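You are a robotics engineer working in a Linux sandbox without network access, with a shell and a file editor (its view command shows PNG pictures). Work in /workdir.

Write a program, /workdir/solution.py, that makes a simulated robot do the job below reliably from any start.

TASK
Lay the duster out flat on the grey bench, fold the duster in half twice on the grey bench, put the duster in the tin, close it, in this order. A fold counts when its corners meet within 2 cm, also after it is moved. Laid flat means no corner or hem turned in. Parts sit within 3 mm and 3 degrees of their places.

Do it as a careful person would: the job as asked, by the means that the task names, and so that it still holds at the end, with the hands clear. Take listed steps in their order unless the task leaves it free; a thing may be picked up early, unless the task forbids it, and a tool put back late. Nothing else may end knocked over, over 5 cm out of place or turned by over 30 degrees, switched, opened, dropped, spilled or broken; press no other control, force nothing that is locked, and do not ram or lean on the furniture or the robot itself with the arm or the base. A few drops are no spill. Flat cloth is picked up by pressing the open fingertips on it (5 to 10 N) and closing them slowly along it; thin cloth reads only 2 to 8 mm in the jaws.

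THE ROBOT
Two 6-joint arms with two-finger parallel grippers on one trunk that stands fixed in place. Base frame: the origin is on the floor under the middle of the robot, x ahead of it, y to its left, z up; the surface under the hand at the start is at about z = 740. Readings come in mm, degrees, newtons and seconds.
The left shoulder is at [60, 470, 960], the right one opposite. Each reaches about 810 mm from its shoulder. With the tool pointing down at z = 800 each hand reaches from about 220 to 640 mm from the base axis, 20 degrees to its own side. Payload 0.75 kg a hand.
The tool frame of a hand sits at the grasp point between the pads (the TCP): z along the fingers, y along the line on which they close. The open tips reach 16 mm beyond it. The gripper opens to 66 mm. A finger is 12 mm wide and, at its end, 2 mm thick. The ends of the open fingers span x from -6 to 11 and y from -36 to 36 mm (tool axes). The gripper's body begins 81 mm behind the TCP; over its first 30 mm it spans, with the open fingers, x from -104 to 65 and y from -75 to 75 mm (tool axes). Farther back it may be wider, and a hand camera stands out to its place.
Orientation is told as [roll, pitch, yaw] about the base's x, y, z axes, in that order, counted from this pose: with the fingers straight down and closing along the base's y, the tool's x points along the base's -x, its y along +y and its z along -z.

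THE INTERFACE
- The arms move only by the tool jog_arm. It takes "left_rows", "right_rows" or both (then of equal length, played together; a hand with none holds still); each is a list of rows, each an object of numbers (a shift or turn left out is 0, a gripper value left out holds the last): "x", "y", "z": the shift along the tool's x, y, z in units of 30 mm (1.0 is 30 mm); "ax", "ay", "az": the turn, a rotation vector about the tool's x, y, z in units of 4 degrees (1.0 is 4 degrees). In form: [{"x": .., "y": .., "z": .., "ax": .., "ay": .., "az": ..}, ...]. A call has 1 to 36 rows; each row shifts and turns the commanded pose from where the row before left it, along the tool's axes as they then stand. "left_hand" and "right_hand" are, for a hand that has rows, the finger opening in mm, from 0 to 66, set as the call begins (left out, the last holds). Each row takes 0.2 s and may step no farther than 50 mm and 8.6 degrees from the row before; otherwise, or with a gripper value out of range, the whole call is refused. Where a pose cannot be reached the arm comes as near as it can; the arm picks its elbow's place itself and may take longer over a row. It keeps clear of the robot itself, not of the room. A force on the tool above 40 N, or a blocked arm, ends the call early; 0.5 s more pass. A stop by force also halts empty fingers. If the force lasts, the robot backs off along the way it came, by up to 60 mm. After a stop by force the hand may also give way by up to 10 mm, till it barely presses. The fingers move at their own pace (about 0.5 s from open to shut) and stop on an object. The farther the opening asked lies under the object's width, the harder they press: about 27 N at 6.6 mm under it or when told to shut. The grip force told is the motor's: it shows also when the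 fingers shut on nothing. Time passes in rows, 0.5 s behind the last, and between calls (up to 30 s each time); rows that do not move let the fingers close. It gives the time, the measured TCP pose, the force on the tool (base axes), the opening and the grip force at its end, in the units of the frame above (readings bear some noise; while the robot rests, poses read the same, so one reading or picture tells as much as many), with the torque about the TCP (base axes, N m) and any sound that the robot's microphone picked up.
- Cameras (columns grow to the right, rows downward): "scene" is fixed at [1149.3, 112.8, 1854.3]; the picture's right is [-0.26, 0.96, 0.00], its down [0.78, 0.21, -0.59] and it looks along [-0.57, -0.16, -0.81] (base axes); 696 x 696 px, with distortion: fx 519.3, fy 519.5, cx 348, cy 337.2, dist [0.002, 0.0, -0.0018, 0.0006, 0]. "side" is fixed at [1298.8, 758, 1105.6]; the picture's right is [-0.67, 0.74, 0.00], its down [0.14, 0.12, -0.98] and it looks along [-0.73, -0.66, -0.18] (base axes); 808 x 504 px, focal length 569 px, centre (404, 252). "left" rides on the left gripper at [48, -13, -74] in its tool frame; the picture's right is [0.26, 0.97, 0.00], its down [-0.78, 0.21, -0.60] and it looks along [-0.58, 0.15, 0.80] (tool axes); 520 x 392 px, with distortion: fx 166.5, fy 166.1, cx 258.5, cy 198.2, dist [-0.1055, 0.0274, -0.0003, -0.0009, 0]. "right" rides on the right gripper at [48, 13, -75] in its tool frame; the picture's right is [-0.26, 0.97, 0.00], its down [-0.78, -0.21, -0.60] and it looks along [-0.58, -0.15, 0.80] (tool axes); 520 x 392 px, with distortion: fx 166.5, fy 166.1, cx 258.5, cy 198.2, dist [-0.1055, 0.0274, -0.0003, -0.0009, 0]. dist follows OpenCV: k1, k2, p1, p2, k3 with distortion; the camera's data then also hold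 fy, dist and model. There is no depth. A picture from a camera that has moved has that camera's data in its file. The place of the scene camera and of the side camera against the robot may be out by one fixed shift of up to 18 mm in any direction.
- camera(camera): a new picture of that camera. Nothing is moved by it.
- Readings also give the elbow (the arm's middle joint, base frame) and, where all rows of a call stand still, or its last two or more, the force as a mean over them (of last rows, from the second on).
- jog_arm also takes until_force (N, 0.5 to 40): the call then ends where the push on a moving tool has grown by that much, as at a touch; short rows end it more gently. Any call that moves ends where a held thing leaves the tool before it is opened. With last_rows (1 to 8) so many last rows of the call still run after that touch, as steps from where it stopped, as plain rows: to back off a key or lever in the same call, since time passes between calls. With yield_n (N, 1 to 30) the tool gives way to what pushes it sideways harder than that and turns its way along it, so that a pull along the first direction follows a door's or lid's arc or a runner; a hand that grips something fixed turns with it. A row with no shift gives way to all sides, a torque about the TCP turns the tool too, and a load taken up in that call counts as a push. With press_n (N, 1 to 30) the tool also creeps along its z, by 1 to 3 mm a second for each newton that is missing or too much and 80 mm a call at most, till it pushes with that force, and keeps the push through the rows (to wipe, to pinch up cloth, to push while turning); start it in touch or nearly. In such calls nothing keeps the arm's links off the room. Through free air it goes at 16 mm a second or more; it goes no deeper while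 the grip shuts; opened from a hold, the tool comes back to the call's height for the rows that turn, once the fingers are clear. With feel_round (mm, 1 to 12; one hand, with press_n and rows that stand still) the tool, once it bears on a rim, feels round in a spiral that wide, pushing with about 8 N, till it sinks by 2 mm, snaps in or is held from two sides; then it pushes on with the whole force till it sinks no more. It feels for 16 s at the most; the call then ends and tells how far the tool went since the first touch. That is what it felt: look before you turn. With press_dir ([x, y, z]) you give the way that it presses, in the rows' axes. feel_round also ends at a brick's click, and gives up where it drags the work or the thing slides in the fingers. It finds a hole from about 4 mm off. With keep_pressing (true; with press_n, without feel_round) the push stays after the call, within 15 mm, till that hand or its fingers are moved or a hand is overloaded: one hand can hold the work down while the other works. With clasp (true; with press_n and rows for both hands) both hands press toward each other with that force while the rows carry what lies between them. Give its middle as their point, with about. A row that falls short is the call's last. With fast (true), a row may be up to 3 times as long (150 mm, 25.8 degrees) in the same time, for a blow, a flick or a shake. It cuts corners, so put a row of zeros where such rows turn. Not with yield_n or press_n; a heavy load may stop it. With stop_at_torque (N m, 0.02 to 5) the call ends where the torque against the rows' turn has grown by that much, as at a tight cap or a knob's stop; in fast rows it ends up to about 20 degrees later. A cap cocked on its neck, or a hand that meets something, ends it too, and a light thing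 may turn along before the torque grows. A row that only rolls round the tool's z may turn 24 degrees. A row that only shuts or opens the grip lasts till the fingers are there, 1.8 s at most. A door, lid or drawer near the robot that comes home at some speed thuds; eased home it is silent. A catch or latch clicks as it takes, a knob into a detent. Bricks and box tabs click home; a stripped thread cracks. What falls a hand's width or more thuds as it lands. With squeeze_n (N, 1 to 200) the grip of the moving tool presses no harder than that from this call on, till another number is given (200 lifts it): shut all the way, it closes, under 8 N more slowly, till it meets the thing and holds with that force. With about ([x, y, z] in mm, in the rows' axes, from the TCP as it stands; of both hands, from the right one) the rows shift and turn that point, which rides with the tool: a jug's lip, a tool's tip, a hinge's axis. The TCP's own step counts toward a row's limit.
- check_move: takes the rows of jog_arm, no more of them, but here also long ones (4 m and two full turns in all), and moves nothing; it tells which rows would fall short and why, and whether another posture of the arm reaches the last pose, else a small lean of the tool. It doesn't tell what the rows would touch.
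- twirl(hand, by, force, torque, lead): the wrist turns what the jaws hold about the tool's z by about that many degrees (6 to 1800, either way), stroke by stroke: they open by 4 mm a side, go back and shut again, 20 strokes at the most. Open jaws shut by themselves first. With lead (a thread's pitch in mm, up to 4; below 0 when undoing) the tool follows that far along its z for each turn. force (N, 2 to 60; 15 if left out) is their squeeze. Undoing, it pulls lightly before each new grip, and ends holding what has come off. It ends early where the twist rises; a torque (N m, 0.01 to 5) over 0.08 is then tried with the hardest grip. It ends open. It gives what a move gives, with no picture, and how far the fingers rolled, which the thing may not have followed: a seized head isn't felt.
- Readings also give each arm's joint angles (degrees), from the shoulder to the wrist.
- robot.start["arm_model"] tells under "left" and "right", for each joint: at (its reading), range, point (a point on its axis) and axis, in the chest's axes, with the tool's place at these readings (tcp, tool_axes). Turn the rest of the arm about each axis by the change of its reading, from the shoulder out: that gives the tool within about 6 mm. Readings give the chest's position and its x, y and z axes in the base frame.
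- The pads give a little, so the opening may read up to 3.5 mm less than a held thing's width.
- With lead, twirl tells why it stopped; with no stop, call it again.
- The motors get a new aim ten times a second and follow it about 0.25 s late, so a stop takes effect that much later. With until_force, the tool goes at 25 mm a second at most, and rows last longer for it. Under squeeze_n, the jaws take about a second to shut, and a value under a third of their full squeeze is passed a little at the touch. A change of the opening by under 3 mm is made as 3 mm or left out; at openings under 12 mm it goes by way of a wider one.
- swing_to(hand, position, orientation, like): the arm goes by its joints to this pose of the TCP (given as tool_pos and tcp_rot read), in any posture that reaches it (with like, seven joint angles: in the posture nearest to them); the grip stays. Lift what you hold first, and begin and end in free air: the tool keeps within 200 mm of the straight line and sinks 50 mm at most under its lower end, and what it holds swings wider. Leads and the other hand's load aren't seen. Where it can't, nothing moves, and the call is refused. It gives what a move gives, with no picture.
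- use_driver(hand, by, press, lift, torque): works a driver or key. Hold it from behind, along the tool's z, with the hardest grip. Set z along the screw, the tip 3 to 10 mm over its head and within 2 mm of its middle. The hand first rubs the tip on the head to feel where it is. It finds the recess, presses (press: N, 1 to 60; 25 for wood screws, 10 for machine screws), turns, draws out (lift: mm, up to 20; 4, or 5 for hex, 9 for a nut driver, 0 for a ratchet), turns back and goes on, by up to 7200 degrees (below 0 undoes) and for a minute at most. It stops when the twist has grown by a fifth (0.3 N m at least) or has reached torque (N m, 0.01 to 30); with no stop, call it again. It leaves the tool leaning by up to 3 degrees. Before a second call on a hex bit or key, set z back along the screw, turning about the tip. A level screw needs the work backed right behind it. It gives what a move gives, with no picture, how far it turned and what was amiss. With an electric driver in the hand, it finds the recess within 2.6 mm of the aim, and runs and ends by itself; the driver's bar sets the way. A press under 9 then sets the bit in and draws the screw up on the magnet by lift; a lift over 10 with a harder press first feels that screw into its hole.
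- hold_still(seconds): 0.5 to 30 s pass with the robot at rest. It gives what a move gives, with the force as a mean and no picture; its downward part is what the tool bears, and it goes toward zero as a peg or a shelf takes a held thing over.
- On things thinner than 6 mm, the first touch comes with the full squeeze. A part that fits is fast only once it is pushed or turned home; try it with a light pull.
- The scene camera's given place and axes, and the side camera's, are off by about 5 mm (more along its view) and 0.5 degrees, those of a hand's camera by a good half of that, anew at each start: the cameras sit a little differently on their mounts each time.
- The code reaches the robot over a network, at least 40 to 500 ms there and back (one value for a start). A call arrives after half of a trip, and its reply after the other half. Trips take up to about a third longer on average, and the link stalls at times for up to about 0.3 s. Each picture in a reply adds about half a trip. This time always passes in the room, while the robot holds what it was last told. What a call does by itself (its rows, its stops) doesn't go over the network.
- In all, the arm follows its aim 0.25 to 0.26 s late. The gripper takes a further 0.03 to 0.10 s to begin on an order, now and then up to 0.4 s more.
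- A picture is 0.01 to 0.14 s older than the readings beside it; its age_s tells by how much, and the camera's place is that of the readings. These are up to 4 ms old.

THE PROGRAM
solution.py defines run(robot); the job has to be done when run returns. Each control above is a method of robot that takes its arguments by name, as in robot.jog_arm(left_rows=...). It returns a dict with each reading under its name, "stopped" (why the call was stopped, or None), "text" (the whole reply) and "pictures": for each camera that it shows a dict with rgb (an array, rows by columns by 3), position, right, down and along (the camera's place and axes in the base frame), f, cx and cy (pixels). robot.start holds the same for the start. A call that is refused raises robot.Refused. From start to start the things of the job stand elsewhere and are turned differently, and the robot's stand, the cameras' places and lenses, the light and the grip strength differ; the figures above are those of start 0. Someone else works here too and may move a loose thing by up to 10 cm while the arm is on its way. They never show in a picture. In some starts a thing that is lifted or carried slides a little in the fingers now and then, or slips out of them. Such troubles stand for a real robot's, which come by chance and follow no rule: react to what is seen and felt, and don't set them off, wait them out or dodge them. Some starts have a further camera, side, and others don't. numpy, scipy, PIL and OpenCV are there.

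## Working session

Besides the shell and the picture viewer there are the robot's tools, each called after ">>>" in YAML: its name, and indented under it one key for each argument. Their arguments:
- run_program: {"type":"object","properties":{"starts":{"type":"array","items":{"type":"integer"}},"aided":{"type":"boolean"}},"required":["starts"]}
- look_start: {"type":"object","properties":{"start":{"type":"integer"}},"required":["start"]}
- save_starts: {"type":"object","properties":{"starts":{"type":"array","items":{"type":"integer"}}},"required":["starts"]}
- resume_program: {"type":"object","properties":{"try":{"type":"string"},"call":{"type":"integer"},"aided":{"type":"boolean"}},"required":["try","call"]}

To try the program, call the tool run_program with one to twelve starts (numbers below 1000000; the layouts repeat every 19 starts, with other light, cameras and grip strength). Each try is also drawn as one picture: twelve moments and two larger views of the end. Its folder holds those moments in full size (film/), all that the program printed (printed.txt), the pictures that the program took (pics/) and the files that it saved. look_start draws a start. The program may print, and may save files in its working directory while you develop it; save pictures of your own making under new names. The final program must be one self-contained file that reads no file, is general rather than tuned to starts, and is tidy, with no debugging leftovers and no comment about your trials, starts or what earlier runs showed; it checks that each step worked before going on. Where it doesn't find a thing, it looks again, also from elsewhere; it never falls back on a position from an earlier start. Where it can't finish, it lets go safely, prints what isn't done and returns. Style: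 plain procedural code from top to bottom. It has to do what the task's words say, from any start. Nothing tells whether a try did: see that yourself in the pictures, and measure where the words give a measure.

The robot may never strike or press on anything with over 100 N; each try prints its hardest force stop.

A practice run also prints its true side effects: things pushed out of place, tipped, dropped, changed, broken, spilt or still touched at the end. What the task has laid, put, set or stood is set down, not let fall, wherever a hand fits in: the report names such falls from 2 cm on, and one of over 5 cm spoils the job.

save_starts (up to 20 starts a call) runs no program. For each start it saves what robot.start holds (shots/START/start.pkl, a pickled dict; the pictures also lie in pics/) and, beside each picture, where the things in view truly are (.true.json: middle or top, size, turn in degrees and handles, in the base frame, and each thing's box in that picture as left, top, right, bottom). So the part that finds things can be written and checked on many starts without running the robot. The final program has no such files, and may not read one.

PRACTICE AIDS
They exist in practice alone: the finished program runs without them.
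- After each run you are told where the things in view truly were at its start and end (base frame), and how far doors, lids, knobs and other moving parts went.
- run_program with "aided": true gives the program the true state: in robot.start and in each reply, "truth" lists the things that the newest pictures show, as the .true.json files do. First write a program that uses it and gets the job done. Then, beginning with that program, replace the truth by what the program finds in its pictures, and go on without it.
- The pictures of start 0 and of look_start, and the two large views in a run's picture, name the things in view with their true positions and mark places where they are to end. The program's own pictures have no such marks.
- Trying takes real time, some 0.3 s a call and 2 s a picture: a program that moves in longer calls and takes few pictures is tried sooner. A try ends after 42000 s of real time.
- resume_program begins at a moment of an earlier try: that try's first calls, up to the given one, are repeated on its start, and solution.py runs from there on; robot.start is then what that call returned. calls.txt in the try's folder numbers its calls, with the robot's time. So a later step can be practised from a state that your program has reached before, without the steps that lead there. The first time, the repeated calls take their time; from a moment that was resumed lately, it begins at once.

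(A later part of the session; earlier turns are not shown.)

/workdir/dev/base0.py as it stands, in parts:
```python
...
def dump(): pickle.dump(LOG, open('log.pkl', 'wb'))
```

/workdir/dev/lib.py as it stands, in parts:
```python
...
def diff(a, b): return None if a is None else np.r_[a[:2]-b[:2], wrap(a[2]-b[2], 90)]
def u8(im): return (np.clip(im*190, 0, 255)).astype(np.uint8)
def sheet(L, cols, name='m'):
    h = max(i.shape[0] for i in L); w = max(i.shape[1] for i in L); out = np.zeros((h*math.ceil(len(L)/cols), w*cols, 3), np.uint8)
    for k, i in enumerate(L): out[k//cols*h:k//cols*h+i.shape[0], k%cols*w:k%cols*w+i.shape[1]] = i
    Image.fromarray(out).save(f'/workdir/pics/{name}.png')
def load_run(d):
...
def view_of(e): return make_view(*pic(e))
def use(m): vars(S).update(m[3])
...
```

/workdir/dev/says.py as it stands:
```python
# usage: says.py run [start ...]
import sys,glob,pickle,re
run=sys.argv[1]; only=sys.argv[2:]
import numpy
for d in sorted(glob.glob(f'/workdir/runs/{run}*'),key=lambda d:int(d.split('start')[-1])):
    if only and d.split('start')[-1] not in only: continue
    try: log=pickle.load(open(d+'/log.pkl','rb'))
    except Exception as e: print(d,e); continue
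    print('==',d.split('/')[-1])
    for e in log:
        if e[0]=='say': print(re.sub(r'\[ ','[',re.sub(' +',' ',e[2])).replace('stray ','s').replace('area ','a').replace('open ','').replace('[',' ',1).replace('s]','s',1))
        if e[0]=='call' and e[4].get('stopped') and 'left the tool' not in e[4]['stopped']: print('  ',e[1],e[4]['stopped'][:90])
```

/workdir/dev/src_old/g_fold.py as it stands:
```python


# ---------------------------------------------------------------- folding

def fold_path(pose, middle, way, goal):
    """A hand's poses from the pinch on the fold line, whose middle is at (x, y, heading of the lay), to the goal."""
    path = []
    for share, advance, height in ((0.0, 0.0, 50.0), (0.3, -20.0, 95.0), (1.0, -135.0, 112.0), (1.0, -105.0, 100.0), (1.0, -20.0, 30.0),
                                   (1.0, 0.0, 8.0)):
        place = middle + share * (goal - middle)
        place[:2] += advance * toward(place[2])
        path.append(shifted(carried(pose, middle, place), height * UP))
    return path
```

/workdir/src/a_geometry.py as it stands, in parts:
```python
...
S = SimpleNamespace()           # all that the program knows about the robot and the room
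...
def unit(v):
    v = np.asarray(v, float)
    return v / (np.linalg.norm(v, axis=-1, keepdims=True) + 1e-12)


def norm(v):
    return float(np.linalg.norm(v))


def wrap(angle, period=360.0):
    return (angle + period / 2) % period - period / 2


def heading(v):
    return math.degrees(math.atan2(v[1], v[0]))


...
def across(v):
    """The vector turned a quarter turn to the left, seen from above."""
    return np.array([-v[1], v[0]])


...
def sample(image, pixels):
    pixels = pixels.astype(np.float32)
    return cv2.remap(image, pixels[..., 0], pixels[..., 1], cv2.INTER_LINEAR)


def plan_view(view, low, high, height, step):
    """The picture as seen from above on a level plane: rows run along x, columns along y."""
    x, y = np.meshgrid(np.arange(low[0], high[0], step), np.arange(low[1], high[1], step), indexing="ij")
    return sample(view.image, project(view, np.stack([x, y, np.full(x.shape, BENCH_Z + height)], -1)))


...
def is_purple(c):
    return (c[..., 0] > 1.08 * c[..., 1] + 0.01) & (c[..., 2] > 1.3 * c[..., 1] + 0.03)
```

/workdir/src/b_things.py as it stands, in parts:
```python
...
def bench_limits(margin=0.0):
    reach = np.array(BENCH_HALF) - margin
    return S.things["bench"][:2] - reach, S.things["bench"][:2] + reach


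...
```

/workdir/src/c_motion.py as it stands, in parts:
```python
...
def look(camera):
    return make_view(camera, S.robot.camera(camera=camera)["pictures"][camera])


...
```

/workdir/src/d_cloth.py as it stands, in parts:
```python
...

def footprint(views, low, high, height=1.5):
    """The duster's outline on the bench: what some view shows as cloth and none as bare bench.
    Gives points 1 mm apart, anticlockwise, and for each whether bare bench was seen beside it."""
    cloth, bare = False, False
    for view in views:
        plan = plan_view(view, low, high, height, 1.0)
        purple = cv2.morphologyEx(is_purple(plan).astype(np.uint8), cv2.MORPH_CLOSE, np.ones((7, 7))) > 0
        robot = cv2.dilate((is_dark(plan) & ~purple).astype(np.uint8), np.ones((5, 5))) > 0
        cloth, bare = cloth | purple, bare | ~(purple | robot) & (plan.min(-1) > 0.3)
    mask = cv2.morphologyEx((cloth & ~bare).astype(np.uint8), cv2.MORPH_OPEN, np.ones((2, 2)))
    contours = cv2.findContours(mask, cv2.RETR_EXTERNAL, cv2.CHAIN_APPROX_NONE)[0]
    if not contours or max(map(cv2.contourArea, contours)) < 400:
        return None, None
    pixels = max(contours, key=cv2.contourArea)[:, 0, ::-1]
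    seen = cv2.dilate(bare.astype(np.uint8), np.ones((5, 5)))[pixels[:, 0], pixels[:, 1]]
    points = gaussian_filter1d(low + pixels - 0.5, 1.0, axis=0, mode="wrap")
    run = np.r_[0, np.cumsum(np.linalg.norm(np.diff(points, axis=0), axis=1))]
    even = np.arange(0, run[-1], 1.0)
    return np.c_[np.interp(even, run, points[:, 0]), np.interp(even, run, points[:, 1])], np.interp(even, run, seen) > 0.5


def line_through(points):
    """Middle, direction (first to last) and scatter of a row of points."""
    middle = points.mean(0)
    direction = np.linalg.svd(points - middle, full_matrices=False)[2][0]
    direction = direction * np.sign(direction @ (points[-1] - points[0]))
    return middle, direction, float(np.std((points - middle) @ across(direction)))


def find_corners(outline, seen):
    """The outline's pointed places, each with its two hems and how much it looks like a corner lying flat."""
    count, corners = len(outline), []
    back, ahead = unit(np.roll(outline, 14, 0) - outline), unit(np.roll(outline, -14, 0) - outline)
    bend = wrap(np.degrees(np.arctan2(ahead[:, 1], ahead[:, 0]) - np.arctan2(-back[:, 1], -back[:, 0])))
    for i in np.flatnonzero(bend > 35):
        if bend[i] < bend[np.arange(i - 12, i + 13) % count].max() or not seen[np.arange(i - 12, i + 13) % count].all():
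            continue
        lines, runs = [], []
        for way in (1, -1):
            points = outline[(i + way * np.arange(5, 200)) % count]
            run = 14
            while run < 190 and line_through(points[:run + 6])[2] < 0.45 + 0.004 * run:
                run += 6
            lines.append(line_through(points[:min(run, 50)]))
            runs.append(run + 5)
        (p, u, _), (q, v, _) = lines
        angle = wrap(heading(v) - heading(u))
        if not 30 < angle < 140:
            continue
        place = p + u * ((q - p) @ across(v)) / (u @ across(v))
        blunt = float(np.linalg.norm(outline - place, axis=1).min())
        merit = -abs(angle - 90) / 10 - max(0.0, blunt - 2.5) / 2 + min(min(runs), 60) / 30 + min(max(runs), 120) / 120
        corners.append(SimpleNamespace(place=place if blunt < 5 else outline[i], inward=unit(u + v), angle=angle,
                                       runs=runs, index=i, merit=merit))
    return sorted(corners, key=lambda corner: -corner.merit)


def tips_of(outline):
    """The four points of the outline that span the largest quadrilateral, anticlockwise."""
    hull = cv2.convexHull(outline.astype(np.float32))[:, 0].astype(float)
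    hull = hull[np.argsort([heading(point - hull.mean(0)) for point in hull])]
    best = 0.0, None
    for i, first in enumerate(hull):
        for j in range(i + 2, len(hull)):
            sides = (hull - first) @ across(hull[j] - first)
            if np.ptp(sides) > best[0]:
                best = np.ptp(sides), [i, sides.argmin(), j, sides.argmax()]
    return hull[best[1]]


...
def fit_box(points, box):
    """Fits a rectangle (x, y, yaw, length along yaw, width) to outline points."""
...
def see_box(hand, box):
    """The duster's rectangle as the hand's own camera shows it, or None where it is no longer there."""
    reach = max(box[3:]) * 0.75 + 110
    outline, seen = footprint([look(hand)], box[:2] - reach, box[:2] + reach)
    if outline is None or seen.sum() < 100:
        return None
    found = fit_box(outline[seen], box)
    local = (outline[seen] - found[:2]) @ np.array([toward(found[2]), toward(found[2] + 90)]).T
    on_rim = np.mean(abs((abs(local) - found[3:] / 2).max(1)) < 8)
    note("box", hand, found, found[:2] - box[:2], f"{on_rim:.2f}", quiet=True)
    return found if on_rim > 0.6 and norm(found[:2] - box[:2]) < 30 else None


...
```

View /workdir/pics/m.png

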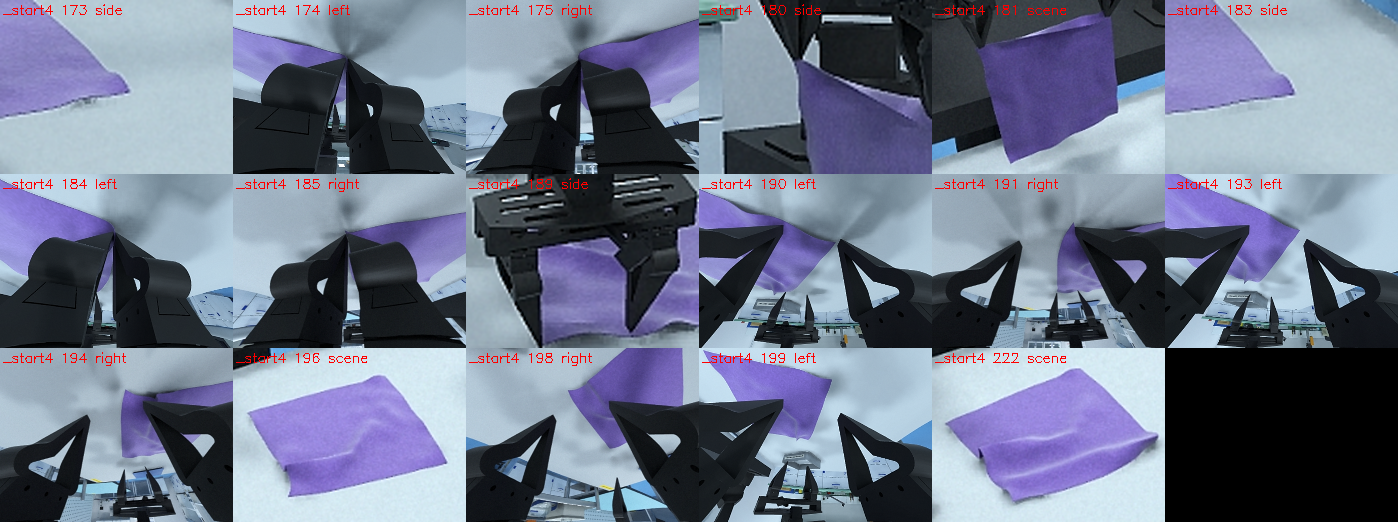

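```bash
cd /workdir && cat > dev/data.py <<'EOF'
exec(open('/workdir/dev/lib.py').read())
import os
D=[]
for d in sorted(glob.glob('/workdir/runs/*')):
    run=d.split('/')[-1]
    if not os.path.exists(d+'/log.pkl'): continue
    try: log=load_run(run)
    except Exception as ex: print(run,ex); continue
    last=None
    for e in log:
        if e[0]=='mark' and e[2]=='see' and e[4] and 'duster' in e[4] and 'things' in e[3]:
            use(e); cs=[x for x in log if x[0]=='call' and x[1]<=e[1] and 'scene' in x[4]['pictures']]
            if not cs or cs[-1][1]!=e[1] and cs[-1][1]<e[1]-1: continue
            C=np.array(e[4]['duster']['own_corners'])
            if last is not None and abs(C-last).max()<3: continue
            last=C
            try: v=view_of(cs[-1])
            except Exception: continue
            mid=C[:,:2].mean(0); lo=np.round(mid-230); plan=plan_view(v,lo,lo+460,1.5,1.0)
            outline,seen=footprint([v],*bench_limits(-30.))
            if outline is None: continue
            off=np.mean([S.things[n][:2]-np.array(e[4][k]['centre'][:2]) for n,k in (('tin','tin'),)],0)
            D.append(dict(run=run,call=e[1],C=C,open=e[4]['duster']['lies_open'],lo=lo,plan=plan.astype(np.float16),outline=outline,seen=seen,off=off,cam=v.place))
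pickle.dump(D,open('/workdir/dev/data.pkl','wb'))
import collections
print(len(D),collections.Counter(d['run'][:3] for d in D))
for r in sorted({d['run'] for d in D if d['run'][:3]=='032'}): print(r,[d['off'] for d in D if d['run']==r][0])
EOF
python3 dev/data.py; python3 dev/says.py 032 5 | cut -c1-110 | head -24
```

```text
260 Counter({'032': 167, '007': 31, '006': 19, '008': 17, '012': 4, '011': 3, '034': 3, '015': 2, '016': 2, '030': 2, '033': 2, '013': 1, '014': 1, '024': 1, '025': 1, '026': 1, '027': 1, '028': 1, '029': 1})
032_start0 [-9.9  3.1]
032_start1 [1.9 4.5]
032_start10 [-2.2  0.9]
032_start11 [-2.2  0.1]
032_start2 [-7.2 -0.8]
032_start3 [-14.2   2.2]
032_start4 [-3.2 10.8]
032_start5 [-7.8  0.7]
032_start6 [-10.2  -2.6]
032_start7 [-1.6  2.4]
032_start8 [-10.1   4.5]
032_start9 [-5.8  0.3]
== 032_start5
 21 27s calibrated 0.99/205 1.00/579 1.00/453
 38 54s lid moved True [3.8 -1.9]
 39 54s SEE [120 255] s46 a0.46 | 0.31 [64 104 139 177 178 281] top 52
 39 54s pair 0.0 l c3/60 r c2/10
 45 64s SEE [120 256] s47 a0.46 | 0.31 [64 104 139 177 178 281] top 52
 45 64s pair 0.0 l c0/9 r c3/61
 52 75s SEE [120 255] s47 a0.46 | 0.31 [64 104 139 177 178 281] top 52
 52 75s pair 0.0 l c3/61 r c2/10
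 58 85s SEE [120 256] s47 a0.46 | 0.31 [64 104 139 177 178 281] top 52
 58 85s pair 0.0 l c0/9 r c3/61
 65 96s SEE [120 256] s47 a0.46 | 0.31 [64 104 139 177 178 281] top 52
 65 96s drag right [453.7 -67.8 740. ]
 84 133s SEE [143 148] s49 a0.31 | 0.24 [40 67 94 95 118 138] top 61
 84 133s pair 180.0 r c2/67 l c1/15
 100 159s taut 151.4
 108 178s SEE [124 251] s92 a0.39 | 0.44 [64 115 128 172 235 276] top 36
 108 178s pair 180.0 r c2/18 l c1/22
 122 201s pinch [0.0, 0.0]
 138 224s pinch [0.0, 5.3]
 142 232s SEE [165 235] s99 a0.49 | 0.5 [61 124 136 178 239 270] top 37
 142 232s pair 0.0 l c0/7 r c2/5
 156 253s pinch [1.6, 0.0]
 165 266s pinch [0.0]
```

```bash
cd /workdir && cat > dev/cls.py <<'EOF'
exec(open('/workdir/dev/lib.py').read())
from scipy.optimize import minimize
from scipy.stats import rankdata
D=pickle.load(open('/workdir/dev/data.pkl','rb'))
def patch(d,c,R=40):
    u=c.inward; v=across(u); a,b=np.meshgrid(np.arange(-20,2*R-20),np.arange(-R,R),indexing='ij')
    p=c.place+a[...,None]*u+b[...,None]*v-d['lo']
    return sample(d['plan'].astype(np.float32),p[...,::-1]),a,b
X=[];Y=[];G=[];PP=[];M=[];found=0;vis=0
for d in D:
    if d['open']>0.84: continue
    o=d['outline']; cs=find_corners(o,d['seen']); C=d['C'][:,:2]+d['off']
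    plan=d['plan'].astype(np.float32); pur=is_purple(plan); inner=cv2.erode(pur.astype(np.uint8),np.ones((7,7)))>0
    g=plan.mean(-1); gy,gx=np.gradient(cv2.GaussianBlur(g,(0,0),1.5)); grad=np.hypot(gx,gy)
    flat=np.percentile(g[inner],70); outer=(cv2.dilate(pur.astype(np.uint8),np.ones((7,7)))==0)
    xs,ys=np.meshgrid(np.arange(460)+d['lo'][0],np.arange(460)+d['lo'][1],indexing='ij')
    for p in C:
        if np.linalg.norm(o-p,axis=1).min()<6:
            vis+=1; found+=any(norm(c.place-p)<12 for c in cs)
    for c in cs:
        dist=np.linalg.norm(C-c.place,axis=1).min()
        r=np.hypot(xs-c.place[0],ys-c.place[1]); f=[]
        blunt=np.linalg.norm(o-c.place,axis=1).min()
        near=inner&(r<28); mid=inner&(r<50)
        if near.sum()<10: continue
        ring=outer&(r<16); ring2=outer&(r>35)&(r<60)
        f=[abs(c.angle-90)/10, max(0,c.angle-90)/10, min(min(c.runs),60)/30, min(max(c.runs),120)/120, c.merit, np.log(grad[near].mean()/flat), np.log(grad[mid].mean()/flat), abs(np.log(g[near].mean()/flat))*5, np.log(np.percentile(g[ring],15)/np.percentile(g[ring2],70))*5, norm(c.place-o.mean(0))/100, c.inward@unit(d['cam'][:2]-c.place)]
        PP.append((dist,c.merit,u8(patch(d,c)[0]),c.angle))
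        if 10<dist<18: PP.pop(); continue
        X.append(f);Y.append(dist<=10);G.append(d['run'])
X=np.array(X);Y=np.array(Y);G=np.array(G); print(X.shape,Y.mean(),'visible',vis,'found',found)
names='|a| a+ minrun maxrun merit grad28 grad50 tone shadow radius facing'.split()
def auc(s): r=rankdata(s); return (r[Y].mean()-(Y.sum()+1)/2)/(~Y).sum()
for n,x in zip(names,X.T): print(n,f'{auc(x):.2f}',end='; ')
def fit(X,Y):
    A=np.c_[X,np.ones(len(X))]; return minimize(lambda w:np.logaddexp(0,-(A@w)*(2*Y-1)).sum()+0.3*(w[:-1]**2).sum(),np.zeros(A.shape[1])).x
for cols in ([4],[4,6],[4,5,6,7],[0,1,2,3,4,6,7,8,9,10],list(range(11))):
    s=np.zeros(len(Y))
    for g in set(G): w=fit(X[G!=g][:,cols],Y[G!=g]); s[G==g]=np.c_[X[G==g][:,cols],np.ones((G==g).sum())]@w
    print('\n',[names[c] for c in cols],f'{auc(s):.3f}',np.round(fit(X[:,cols],Y),2).tolist())
order=np.argsort(-s)[:150]
L=[]
for i in order:
    im=PP[i][2].copy(); im[:4]=(0,200,0) if Y[i] else (255,0,0); L.append(im)
sheet(L,15)
EOF
python3 dev/cls.py
```

```text
(885, 11) 0.32090395480225986 visible 258 found 175
|a| 0.20; a+ 0.29; minrun 0.69; maxrun 0.69; merit 0.81; grad28 0.31; grad50 0.32; tone 0.40; shadow 0.72; radius 0.74; facing 0.37; 
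 ['merit'] 0.811 [0.67, -0.57]

 ['merit', 'grad50'] 0.809 [0.63, -0.2, -1.48]

 ['merit', 'grad28', 'grad50', 'tone'] 0.808 [0.62, -0.54, 0.26, 0.07, -1.93]

 ['|a|', 'a+', 'minrun', 'maxrun', 'merit', 'grad50', 'tone', 'shadow', 'radius', 'facing'] 0.879 [0.5, -0.7, -0.21, -0.09, 0.54, -0.05, -0.12, 0.9, 2.0, -1.18, -2.23]

 ['|a|', 'a+', 'minrun', 'maxrun', 'merit', 'grad28', 'grad50', 'tone', 'shadow', 'radius', 'facing'] 0.880 [0.52, -0.69, -0.28, -0.01, 0.55, -0.73, 0.59, -0.03, 0.88, 2.11, -1.2, -2.89]
```

View /workdir/pics/m.png

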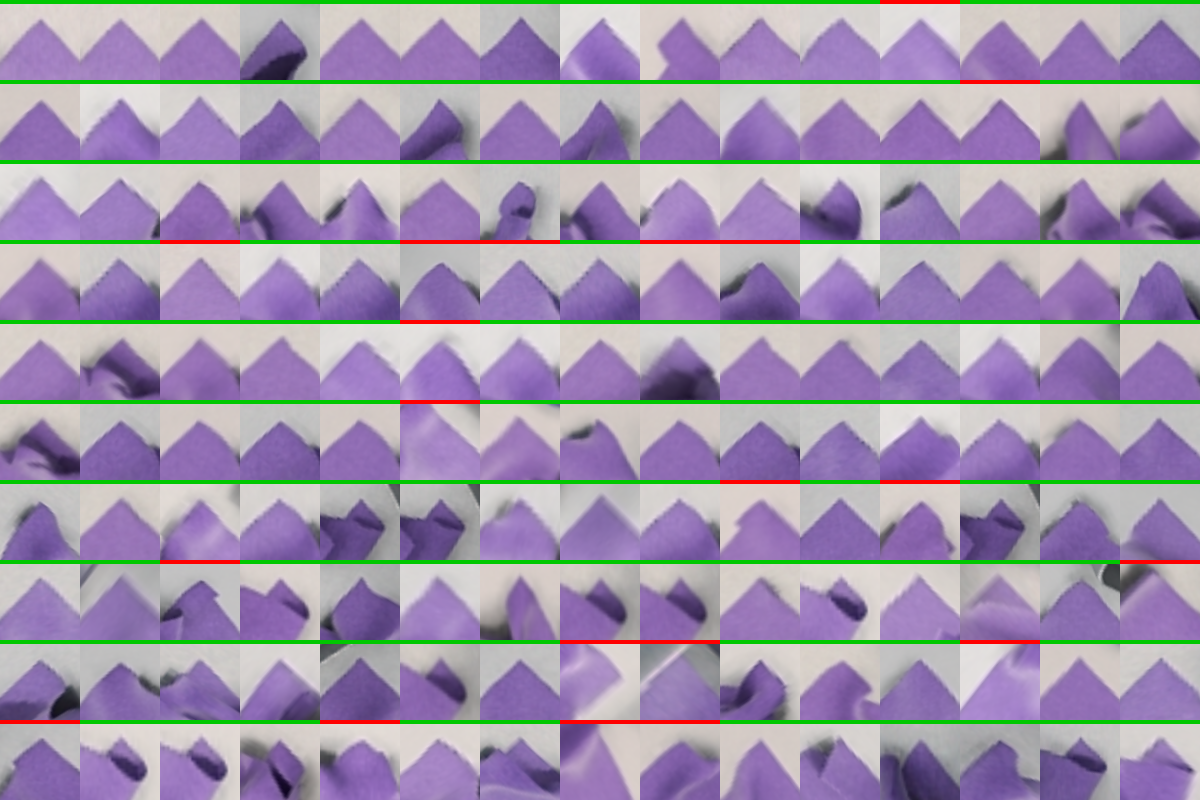

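```bash
cd /workdir && cat src/g_fold.py && grep -n "seen" src/*.py | grep -v "^src/d_cloth\|^src/g_fold" 
```

```text
# ---------------------------------------------------------------- folding

HALF = DUSTER / 2
LAY = ((-135, 135, 0.4), (-130, 125, 0.5), (-110, 100, 0.6), (-70, 78, 0.8), (-20, 32, 1.0), (0, 11, 1.0))
LEAVE = ((-14, 23, 1.0), (30, 27, 1.0), (32, 90, 0.7))          # advance, height and share of the hand's tilt
FOLD_TILT, PACKET_TILT, SCOOP_TILT = 30.0, 40.0, 58.0


def lay_poses(pose, way, tilt, steps):
    """The poses with which a hand lays a hanging fold down toward the heading way; pose is upright, where it ends."""
    return [tilted((above(pose[0][:2] + advance * toward(way), height), pose[1]), way, share * tilt)
            for advance, height, share in steps]


def lay_down(paths):
    """Carries the folded edge through the paths' poses and leaves it by the last three. Tells whether it was held all the way."""
    move({hand: path[:-3] for hand, path in paths.items()}, 14.0)
    held = all(map(holds, paths))
    glance("side", quiet=True)
    move({hand: path[-3] for hand, path in paths.items()}, 7.0, {hand: 44.0 for hand in paths})
    move({hand: path[-2:] for hand, path in paths.items()}, 12.0)
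    return held


def first_fold_path(pose, start, end):
    """From a pinch on the duster's middle line: up, round to where the lay begins, down and away."""
    turning = [shifted(carried(pose, start, start + share * (end - [-135.0, 0.0, 0.0] - start)), height * UP)
               for share, height in ((0.0, 55.0), (0.2, 115.0), (0.6, 135.0))]
    turning[2] = tilted(turning[2], end[2], 0.3 * FOLD_TILT)
    return turning + lay_poses(carried(pose, start, end), end[2], FOLD_TILT, LAY + LEAVE)


def first_fold_holds(box):
    """Poses for both hands at the ends of the duster's middle line, with where the line is and where it is to go."""
    start = np.r_[box[:2], box[2] + 180.0]
    for y in (40.0, 10.0, -20.0):
        end, choices = np.array([352.0, free_middle(y), 180.0]), {}
        for hand in HANDS:
            place = box[:2] + SIDE[hand] * (HALF - 11) * toward(box[2] + 90)
            poses = [(cost, (above(place, 0.0), grip_axes(yaw, lean))) for cost, yaw, lean in pinch_choices(hand, place, box[2])]
            choices[hand] = [(cost, pose) for cost, pose in poses
                             if all(has_room(hand, step) for step in first_fold_path(pose, start, end))]
        pairs = [(a + b, left, right) for a, left in choices["left"] for b, right in choices["right"] if hand_gap(left, right) > 16]
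        if pairs:
            return dict(zip(HANDS, min(pairs, key=lambda pair: pair[0])[1:])), start, end
    return None


def fold_once(box):
    """Lifts the flat duster by its middle line, so that it hangs double, and lays it down. Gives the strip or None."""
    plan = first_fold_holds(box)
    if plan is None:
        note("no first fold", box)
        drag_out(see_duster()[0], [])
        return None
    poses, start, end = plan
    move({hand: shifted(poses[hand], 110 * UP) for hand in HANDS}, 40.0, {hand: OPEN for hand in HANDS})
    for hand in HANDS:
        found = see_box(hand, box)
        if found is None:
            return None
        poses[hand] = carried(poses[hand], box, found)
    mark("fold1")
    if not pinch(poses, 9.0, within=4.0):
        let_go(HANDS)
        return None
    mark("pinched")
    glance("side")
    held = lay_down({hand: [within_reach(hand, pose) for pose in first_fold_path(poses[hand], start, end)] for hand in HANDS})
    strip, stray = box_round(see_duster()[0])
    return strip if held and is_sized(strip, HALF, DUSTER, 12.0) and stray < 14.0 else None


def under_edge(xy, height, into, tilt, yaw):
    """The pose of the open hand, tilted to point toward the heading into, whose lower fingertip is at xy."""
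    axes = tilted((None, grip_axes(yaw)), into + 180.0, tilt)[1]
    return above(xy, height) + (OPEN / 2 + 1) * axes[:, 1] * np.sign(axes[2, 1]), axes


def packet_place():
    """Where the left hand can lay the second fold so that the right can take it up: (x, y, heading from fold to hems)."""
    nearest = max(300.0, bench_limits()[0][0] + 72)
    for dx, y, into in itertools.product((0.0, -20.0, 20.0), (135.0, 150.0, 115.0, 175.0), (100.0, 90.0, 110.0, 80.0)):
        place = np.array([nearest + dx, y])
        laying = lay_poses((above(place, 0.0), grip_axes(into - 90)), into + 180, PACKET_TILT, LAY + LEAVE)
        taking = [under_edge(place + depth * toward(into), 0.0, into, SCOOP_TILT, into - 90) for depth in (-65.0, 20.0)]
        if all(has_room("left", pose) for pose in laying) and all(has_room("right", pose) for pose in taking):
            return np.r_[place, into]
    raise Trouble("there is no room for the second fold")


def raise_ridge(strip):
    """Pinches the strip on its crease, which moves both layers, and lifts it till a ridge stands across its middle.
    Gives the rectangle that the strip then covers, or None."""
    hand, inward = "left", toward(strip[2])
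    move({hand: (above(strip[:2] - 30 * inward, 120.0), grip_axes(strip[2]))}, 40.0, {hand: OPEN})
    strip = see_box(hand, strip)
    if strip is None:
        return None
    mark("ridge")
    for inset in (2.0, 5.0, 8.0):
        pose = above(strip[:2] - (strip[3] / 2 - inset) * inward, 0.0), grip_axes(strip[2])
        if pinch({hand: pose}, 9.0, 1, within=2.5):
            move({hand: shifted(pose, np.r_[5 * inward, 65.0])}, 12.0)
            break
    still([hand], 3, {hand: OPEN})
    move({hand: (above(strip[:2] - 10 * inward, 85.0), pose[1])}, 20.0)
    ridge = see_box(hand, strip - [0.0, 0.0, 0.0, 0.0, 55.0])
    note("ridge", ridge, *tell_corners())
    return ridge if ridge is not None and 25 < strip[4] - ridge[4] < 90 else None


def fold_again(strip):
    """Takes the strip by a ridge across its middle and lays it down doubled. Gives the packet or None."""
    hand, end = "left", packet_place()
    ridge = raise_ridge(strip)
    if ridge is None:
        return None
    mark("fold2")
    pose = above(ridge[:2] + 5 * toward(strip[2]), 17.0), grip_axes(strip[2])
    move({hand: [shifted(pose, 40 * UP), pose]}, 15.0)
    settle({hand: pose})
    still([hand], 3, {hand: 0.0})
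    note("gripped", S.arm[hand].gap, *tell_corners("side"), quiet=True)
    if not holds(hand):
        let_go([hand])
        return None
    path = lay_poses((above(end, 0.0), grip_axes(end[2] - 90)), end[2] + 180, PACKET_TILT, LAY + LEAVE)
    held = lay_down({hand: [raised(hand, 120.0)] + path})
    packet, stray = box_round(see_duster()[0], end[2])
    return packet if held and is_sized(packet, HALF, HALF, 15.0) and stray < 18.0 else None


# ---------------------------------------------------------------- into the tin

OVER_RIM = ((-50, 160, 0.3), (-140, 155, 0.5), (-140, 128, 0.7), (-90, 112, 0.8), (-45, 75, 1.0), (-15, 45, 1.0),
            (0, 28, 1.0), (0, 30, 1.0), (22, 48, 1.0), (25, 110, 0.8))
TIN_TILT = 35.0


def take_packet(packet):
    """The left hand pins the packet while the right slides a finger under its folded edge and shuts.
    Tells whether the right hand holds it."""
    into, inward = packet[2], toward(packet[2])
    pin = tilted((above(packet[:2] + 30 * inward, 0.0), grip_axes(into - 90)), into, 18.0)
    edge = packet[:2] - packet[3] / 2 * inward
    move({"left": shifted(pin, 70 * UP), "right": within_reach("right", under_edge(edge - 40 * inward, 70.0, into, 45.0, into - 90))},
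         40.0, {"left": 0.0, "right": OPEN})
    packet = see_box("right", packet)
    if packet is None:
        return False
    edge = packet[:2] - packet[3] / 2 * toward(packet[2])
    touch_down({"left": pin}, 4.0)
    still(["left"], 2, keep_pressing=True, **pressing(["left"], 4.0))
    touch_down({"right": under_edge(edge - 15 * inward, 0.0, packet[2], SCOOP_TILT, packet[2] - 90)}, 2.0)
    move({"right": shifted(aim_of("right"), np.r_[45 * inward, 0.0])}, 5.0, touching=True, **pressing(["right"], 2.0))
    still(["right"], 3, {"right": 0.0})
    note("taken", S.arm["right"].gap, *tell_corners("side"))
    move({"left": [raised("left", 70.0), parked("left")]}, 30.0, {"left": 0.0})
    if not holds("right"):
        still(["right"], 3, {"right": OPEN})
        move({"right": shifted(aim_of("right"), np.r_[-45 * inward, 25.0])}, 10.0)
        return False
    lifted = tilted((above(edge - 30 * inward, 140.0), grip_axes(into - 90)), into + 180, 35.0)
    move({"right": within_reach("right", lifted)}, 14.0)
    return holds("right")


def tin_path():
    """The right hand's poses for trailing the packet over the tin's rim and leaving it inside."""
    tin = S.things["tin"]
    for into in sorted(tin[2] + 90.0 * np.arange(4), key=lambda into: abs(wrap(into - 105.0))):
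        path = lay_poses((above(tin[:2] - 30 * toward(into), 0.0), grip_axes(into - 90)), into + 180, TIN_TILT, OVER_RIM)
        if all(has_room("right", pose, ()) for pose in path):
            return path
    raise Trouble("the right hand cannot reach into the tin")


def lies_in_tin():
    """Looks into the tin from above. Tells whether the packet lies on its floor, still square."""
    tin, yaw = S.things["tin"], heading(-aim_of("right")[1][:, 0])
    move({"right": within_reach("right", (above(tin[:2] + 35 * toward(yaw), 135.0), grip_axes(yaw)))}, 30.0, {"right": OPEN})
    view = look("right")
    S.things["tin"] = tin = fit_thing("tin", tin, view)[0]
    outline = footprint([view], tin[:2] - 200, tin[:2] + 200, TIN_FLOOR + 4)[0]
    if outline is None:
        return False
    witness(outline)
    box, stray = box_round(outline)
    return is_sized(box, HALF, HALF, 17.0) and stray < 20.0 and outside_square(tin, TIN_INSIDE + 2, outline).max() == 0


def put_in_tin(packet):
    """Carries the folded duster into the tin. Tells whether it lies there as it should."""
    locate("tin")
    for _ in range(3):
        if take_packet(packet):
            break
        packet, stray = box_round(see_duster()[0], packet[2])
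        if not (is_sized(packet, HALF, HALF, 15.0) and stray < 18.0):
            return False
    else:
        return False
    mark("carry")
    for _ in range(4):
        move({"right": tin_path()[0]}, 18.0)
        if see_closely("right", "tin"):
            break
        move({"right": parked("right")}, 18.0)
        locate("tin")
    mark("over")
    return holds("right") and lay_down({"right": tin_path()[1:]}) and lies_in_tin()
src/a_geometry.py:64:    """The vector turned a quarter turn to the left, seen from above."""
src/a_geometry.py:244:    """The picture as seen from above on a level plane: rows run along x, columns along y."""
src/c_motion.py:158:    raise Trouble(f"the {name} is not to be seen")
src/e_grips.py:23:    """How far points lie outside a square, seen from above."""
src/e_grips.py:122:    outline, seen = footprint([view], corner.place - 130, corner.place + 130)
src/e_grips.py:125:    near = [other for other in find_corners(outline, seen) if norm(other.place - corner.place) < 25]
src/f_flatten.py:199:        outline, seen = see_duster()
src/f_flatten.py:203:        corners = find_corners(outline, seen)
src/h_lid.py:48:    seen = see_closely(hand, "lid", lift)
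src/h_lid.py:49:    note("knob", seen, S.things["lid"] - centred, gauge()[0], quiet=True)
src/h_lid.py:83:def height_seen(name, place, pose, lift=0.0):
src/h_lid.py:100:    rim = height_seen("tin", S.things["tin"], lookout)
src/h_lid.py:123:    top = height_seen("lid", S.things["lid"], lookout, SEATED)
```

```bash
cd /workdir && cp -r src dev/src_032 && python3 - <<'EOF'
import re
p='src/d_cloth.py'; s=open(p).read()
a=s.index('def footprint'); b=s.index('def line_through')
s=s[:a]+'''def footprint(view, low, high, height=1.5):
    """The duster's outline as points 1 mm apart, anticlockwise, and for each how bright it is just outside:
    about 1 on bare bench, less in the shadow of a raised fold, and dark where the robot hides the hem."""
    plan = plan_view(view, low, high, height, 1.0)
    mask = cv2.morphologyEx(is_purple(plan).astype(np.uint8), cv2.MORPH_CLOSE, np.ones((7, 7)))
    mask = cv2.morphologyEx(mask, cv2.MORPH_OPEN, np.ones((3, 3)))
    contours = cv2.findContours(mask, cv2.RETR_EXTERNAL, cv2.CHAIN_APPROX_NONE)[0]
    if not contours or max(map(cv2.contourArea, contours)) < 400:
        return None, None
    points = gaussian_filter1d(low + max(contours, key=cv2.contourArea)[:, 0, ::-1], 1.0, axis=0, mode="wrap")
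    run = np.r_[0, np.cumsum(np.linalg.norm(np.diff(points, axis=0), axis=1))]
    outline = np.stack([np.interp(np.arange(0, run[-1], 1.0), run, points[:, k]) for k in (0, 1)], -1)
    outward = unit(np.roll(outline, 4, 0) - np.roll(outline, -4, 0))[:, ::-1] * [-1, 1]
    beside = np.array([outline + gap * outward - low for gap in (3.0, 6.0)])
    return outline, sample(plan.max(-1), beside[..., ::-1]).min(0)


'''+s[b:]
a=s.index('def find_corners'); b=s.index('def tips_of')
s=s[:a]+'''def find_corners(outline, light, eye):
    """The outline's pointed places, best first. Merit is the log of the odds that one is a corner of the duster and
    no fold's tip: it is sharp, has straight hems, casts no shadow, lies far out and does not rise away from the eye."""
    count, corners = len(outline), []
    back, ahead = unit(np.roll(outline, 14, 0) - outline), unit(np.roll(outline, -14, 0) - outline)
    bend = wrap(np.degrees(np.arctan2(ahead[:, 1], ahead[:, 0]) - np.arctan2(-back[:, 1], -back[:, 0])))
    for i in np.flatnonzero(bend > 35):
        around = np.arange(i - 12, i + 13) % count
        if bend[i] < bend[around].max():
            continue
        lines, runs = [], []
        for way in (1, -1):
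            points = outline[(i + way * np.arange(5, 200)) % count]
            run = 14
            while run < 190 and line_through(points[:run + 6])[2] < 0.45 + 0.004 * run:
                run += 6
            lines.append(line_through(points[:min(run, 50)]))
            runs.append(run + 5)
        (p, u, _), (q, v, _) = lines
        angle = wrap(heading(v) - heading(u))
        if not 20 < angle < 140:
            continue
        place = p + u * ((q - p) @ across(v)) / (u @ across(v))
        blunt = float(np.linalg.norm(outline - place, axis=1).min())
        place, inward = place if blunt < 5 else outline[i], unit(u + v)
        cues = [max(0.0, angle - 90), min(blunt, 10.0), min(min(runs), 60), min(max(runs), 120), light[around].min(),
                norm(place - outline.mean(0)), inward @ unit(eye[:2] - place), 1.0]
        merit = float(np.dot(cues, CORNER_WEIGHTS))
        corners.append(SimpleNamespace(place=place, inward=inward, angle=angle, index=i, merit=merit, cues=cues))
    return sorted(corners, key=lambda corner: -corner.merit)


'''+s[b:]
s=s.replace('def footprint','CORNER_WEIGHTS = (0, 0, 0, 0, 0, 0, 0, 0)\n\n\ndef footprint',1)
s=s.replace('''    outline, seen = footprint([look(hand)], box[:2] - reach, box[:2] + reach)
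    if outline is None or seen.sum() < 100:
        return None
    found = fit_box(outline[seen], box)
    local = (outline[seen] - found[:2])''','''    outline, light = footprint(look(hand), box[:2] - reach, box[:2] + reach)
    if outline is None or (light > 0.45).sum() < 100:
        return None
    found = fit_box(outline[light > 0.45], box)
    local = (outline[light > 0.45] - found[:2])''')
open(p,'w').write(s)
s=open('dev/data.py').read().replace('footprint([v],','footprint(v,'); open('dev/data.py','w').write(s)
EOF
python3 dev/data.py | head -1; cat > dev/cls.py <<'EOF'
exec(open('/workdir/dev/lib.py').read())
from scipy.optimize import minimize
from scipy.stats import rankdata
D=pickle.load(open('/workdir/dev/data.pkl','rb'))
def auc(s,Y): r=rankdata(s); return (r[Y].mean()-(Y.sum()+1)/2)/(~Y).sum()
def fit(X,Y):
    sc=X.std(0); sc[sc==0]=1; A=X/sc
    return minimize(lambda w:np.logaddexp(0,-(A@w)*(2*Y-1)).sum()+0.3*(w[:-1]**2).sum(),np.zeros(A.shape[1])).x/sc
X=[];Y=[];vis=found=0
for d in D:
    o=d['outline']; d['cs']=cs=find_corners(o,d['seen'],d['cam']); C=d['C'][:,:2]+d['off']
    for c in cs:
        dd=np.linalg.norm(C-c.place,axis=1); c.dist=dd.min(); c.k=dd.argmin()
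        if d['open']<0.93 and not 11<c.dist<17: X.append(c.cues); Y.append(c.dist<=11)
    for p in C:
        if np.linalg.norm(o-p,axis=1).min()<6 and d['open']<0.84: vis+=1; found+=any(norm(c.place-p)<12 for c in cs)
X=np.array(X);Y=np.array(Y); w=fit(X,Y); print(X.shape,Y.mean(),vis,found,'auc',round(auc(X@w,Y),3),np.round(w,3).tolist())
print(np.percentile(X[Y,4],[5,25,50,75]).round(2).tolist(),np.percentile(X[~Y,4],[5,25,50,75]).round(2).tolist())
X=[];Y=[];G=[]
for n,d in enumerate(D):
    if d['open']>0.84: continue
    o=d['outline']
    for c in d['cs']: c.merit=np.dot(c.cues,w)
    cs=sorted(d['cs'],key=lambda c:-c.merit)[:6]
    for a in cs:
        for b in cs:
            apart,hem=norm(b.place-a.place),(b.index-a.index)%len(o)
            if 60<apart and hem<len(o)/2:
                lp=-np.logaddexp(0,-a.merit)-np.logaddexp(0,-b.merit)
                X.append([lp,max(0,hem-250),max(0,apart-245),apart,apart/hem,1]); Y.append(a.dist<20 and b.dist<20 and (a.k-b.k)%2==1); G.append(n)
X=np.array(X);Y=np.array(Y);G=np.array(G); w2=fit(X,Y); s=X@w2; print(X.shape,Y.mean(),'auc',round(auc(s,Y),3),np.round(w2,3).tolist())
print('pictures',len(set(G)),'with a good pair',sum(Y[G==g].any() for g in set(G)),'best is good',sum(Y[G==g][s[G==g].argmax()] for g in set(G)), 'by lp',sum(Y[G==g][X[G==g,0].argmax()] for g in set(G)))
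EOF
python3 dev/cls.py
```

```text
260 Counter({'032': 167, '007': 31, '006': 19, '008': 17, '012': 4, '011': 3, '034': 3, '015': 2, '016': 2, '030': 2, '033': 2, '013': 1, '014': 1, '024': 1, '025': 1, '026': 1, '027': 1, '028': 1, '029': 1})
(1106, 8) 0.3589511754068716 241 158 auc 0.891 [-0.083, -0.377, 0.013, 0.007, 2.564, 0.028, -0.93, -5.04]
[0.54, 0.84, 0.89, 0.93] [0.33, 0.57, 0.82, 0.92]
(1885, 6) 0.12519893899204243 auc 0.905 [0.816, -0.063, -0.16, 0.014, -0.017, -1.67]
pictures 179 with a good pair 117 best is good 86 by lp 73
```

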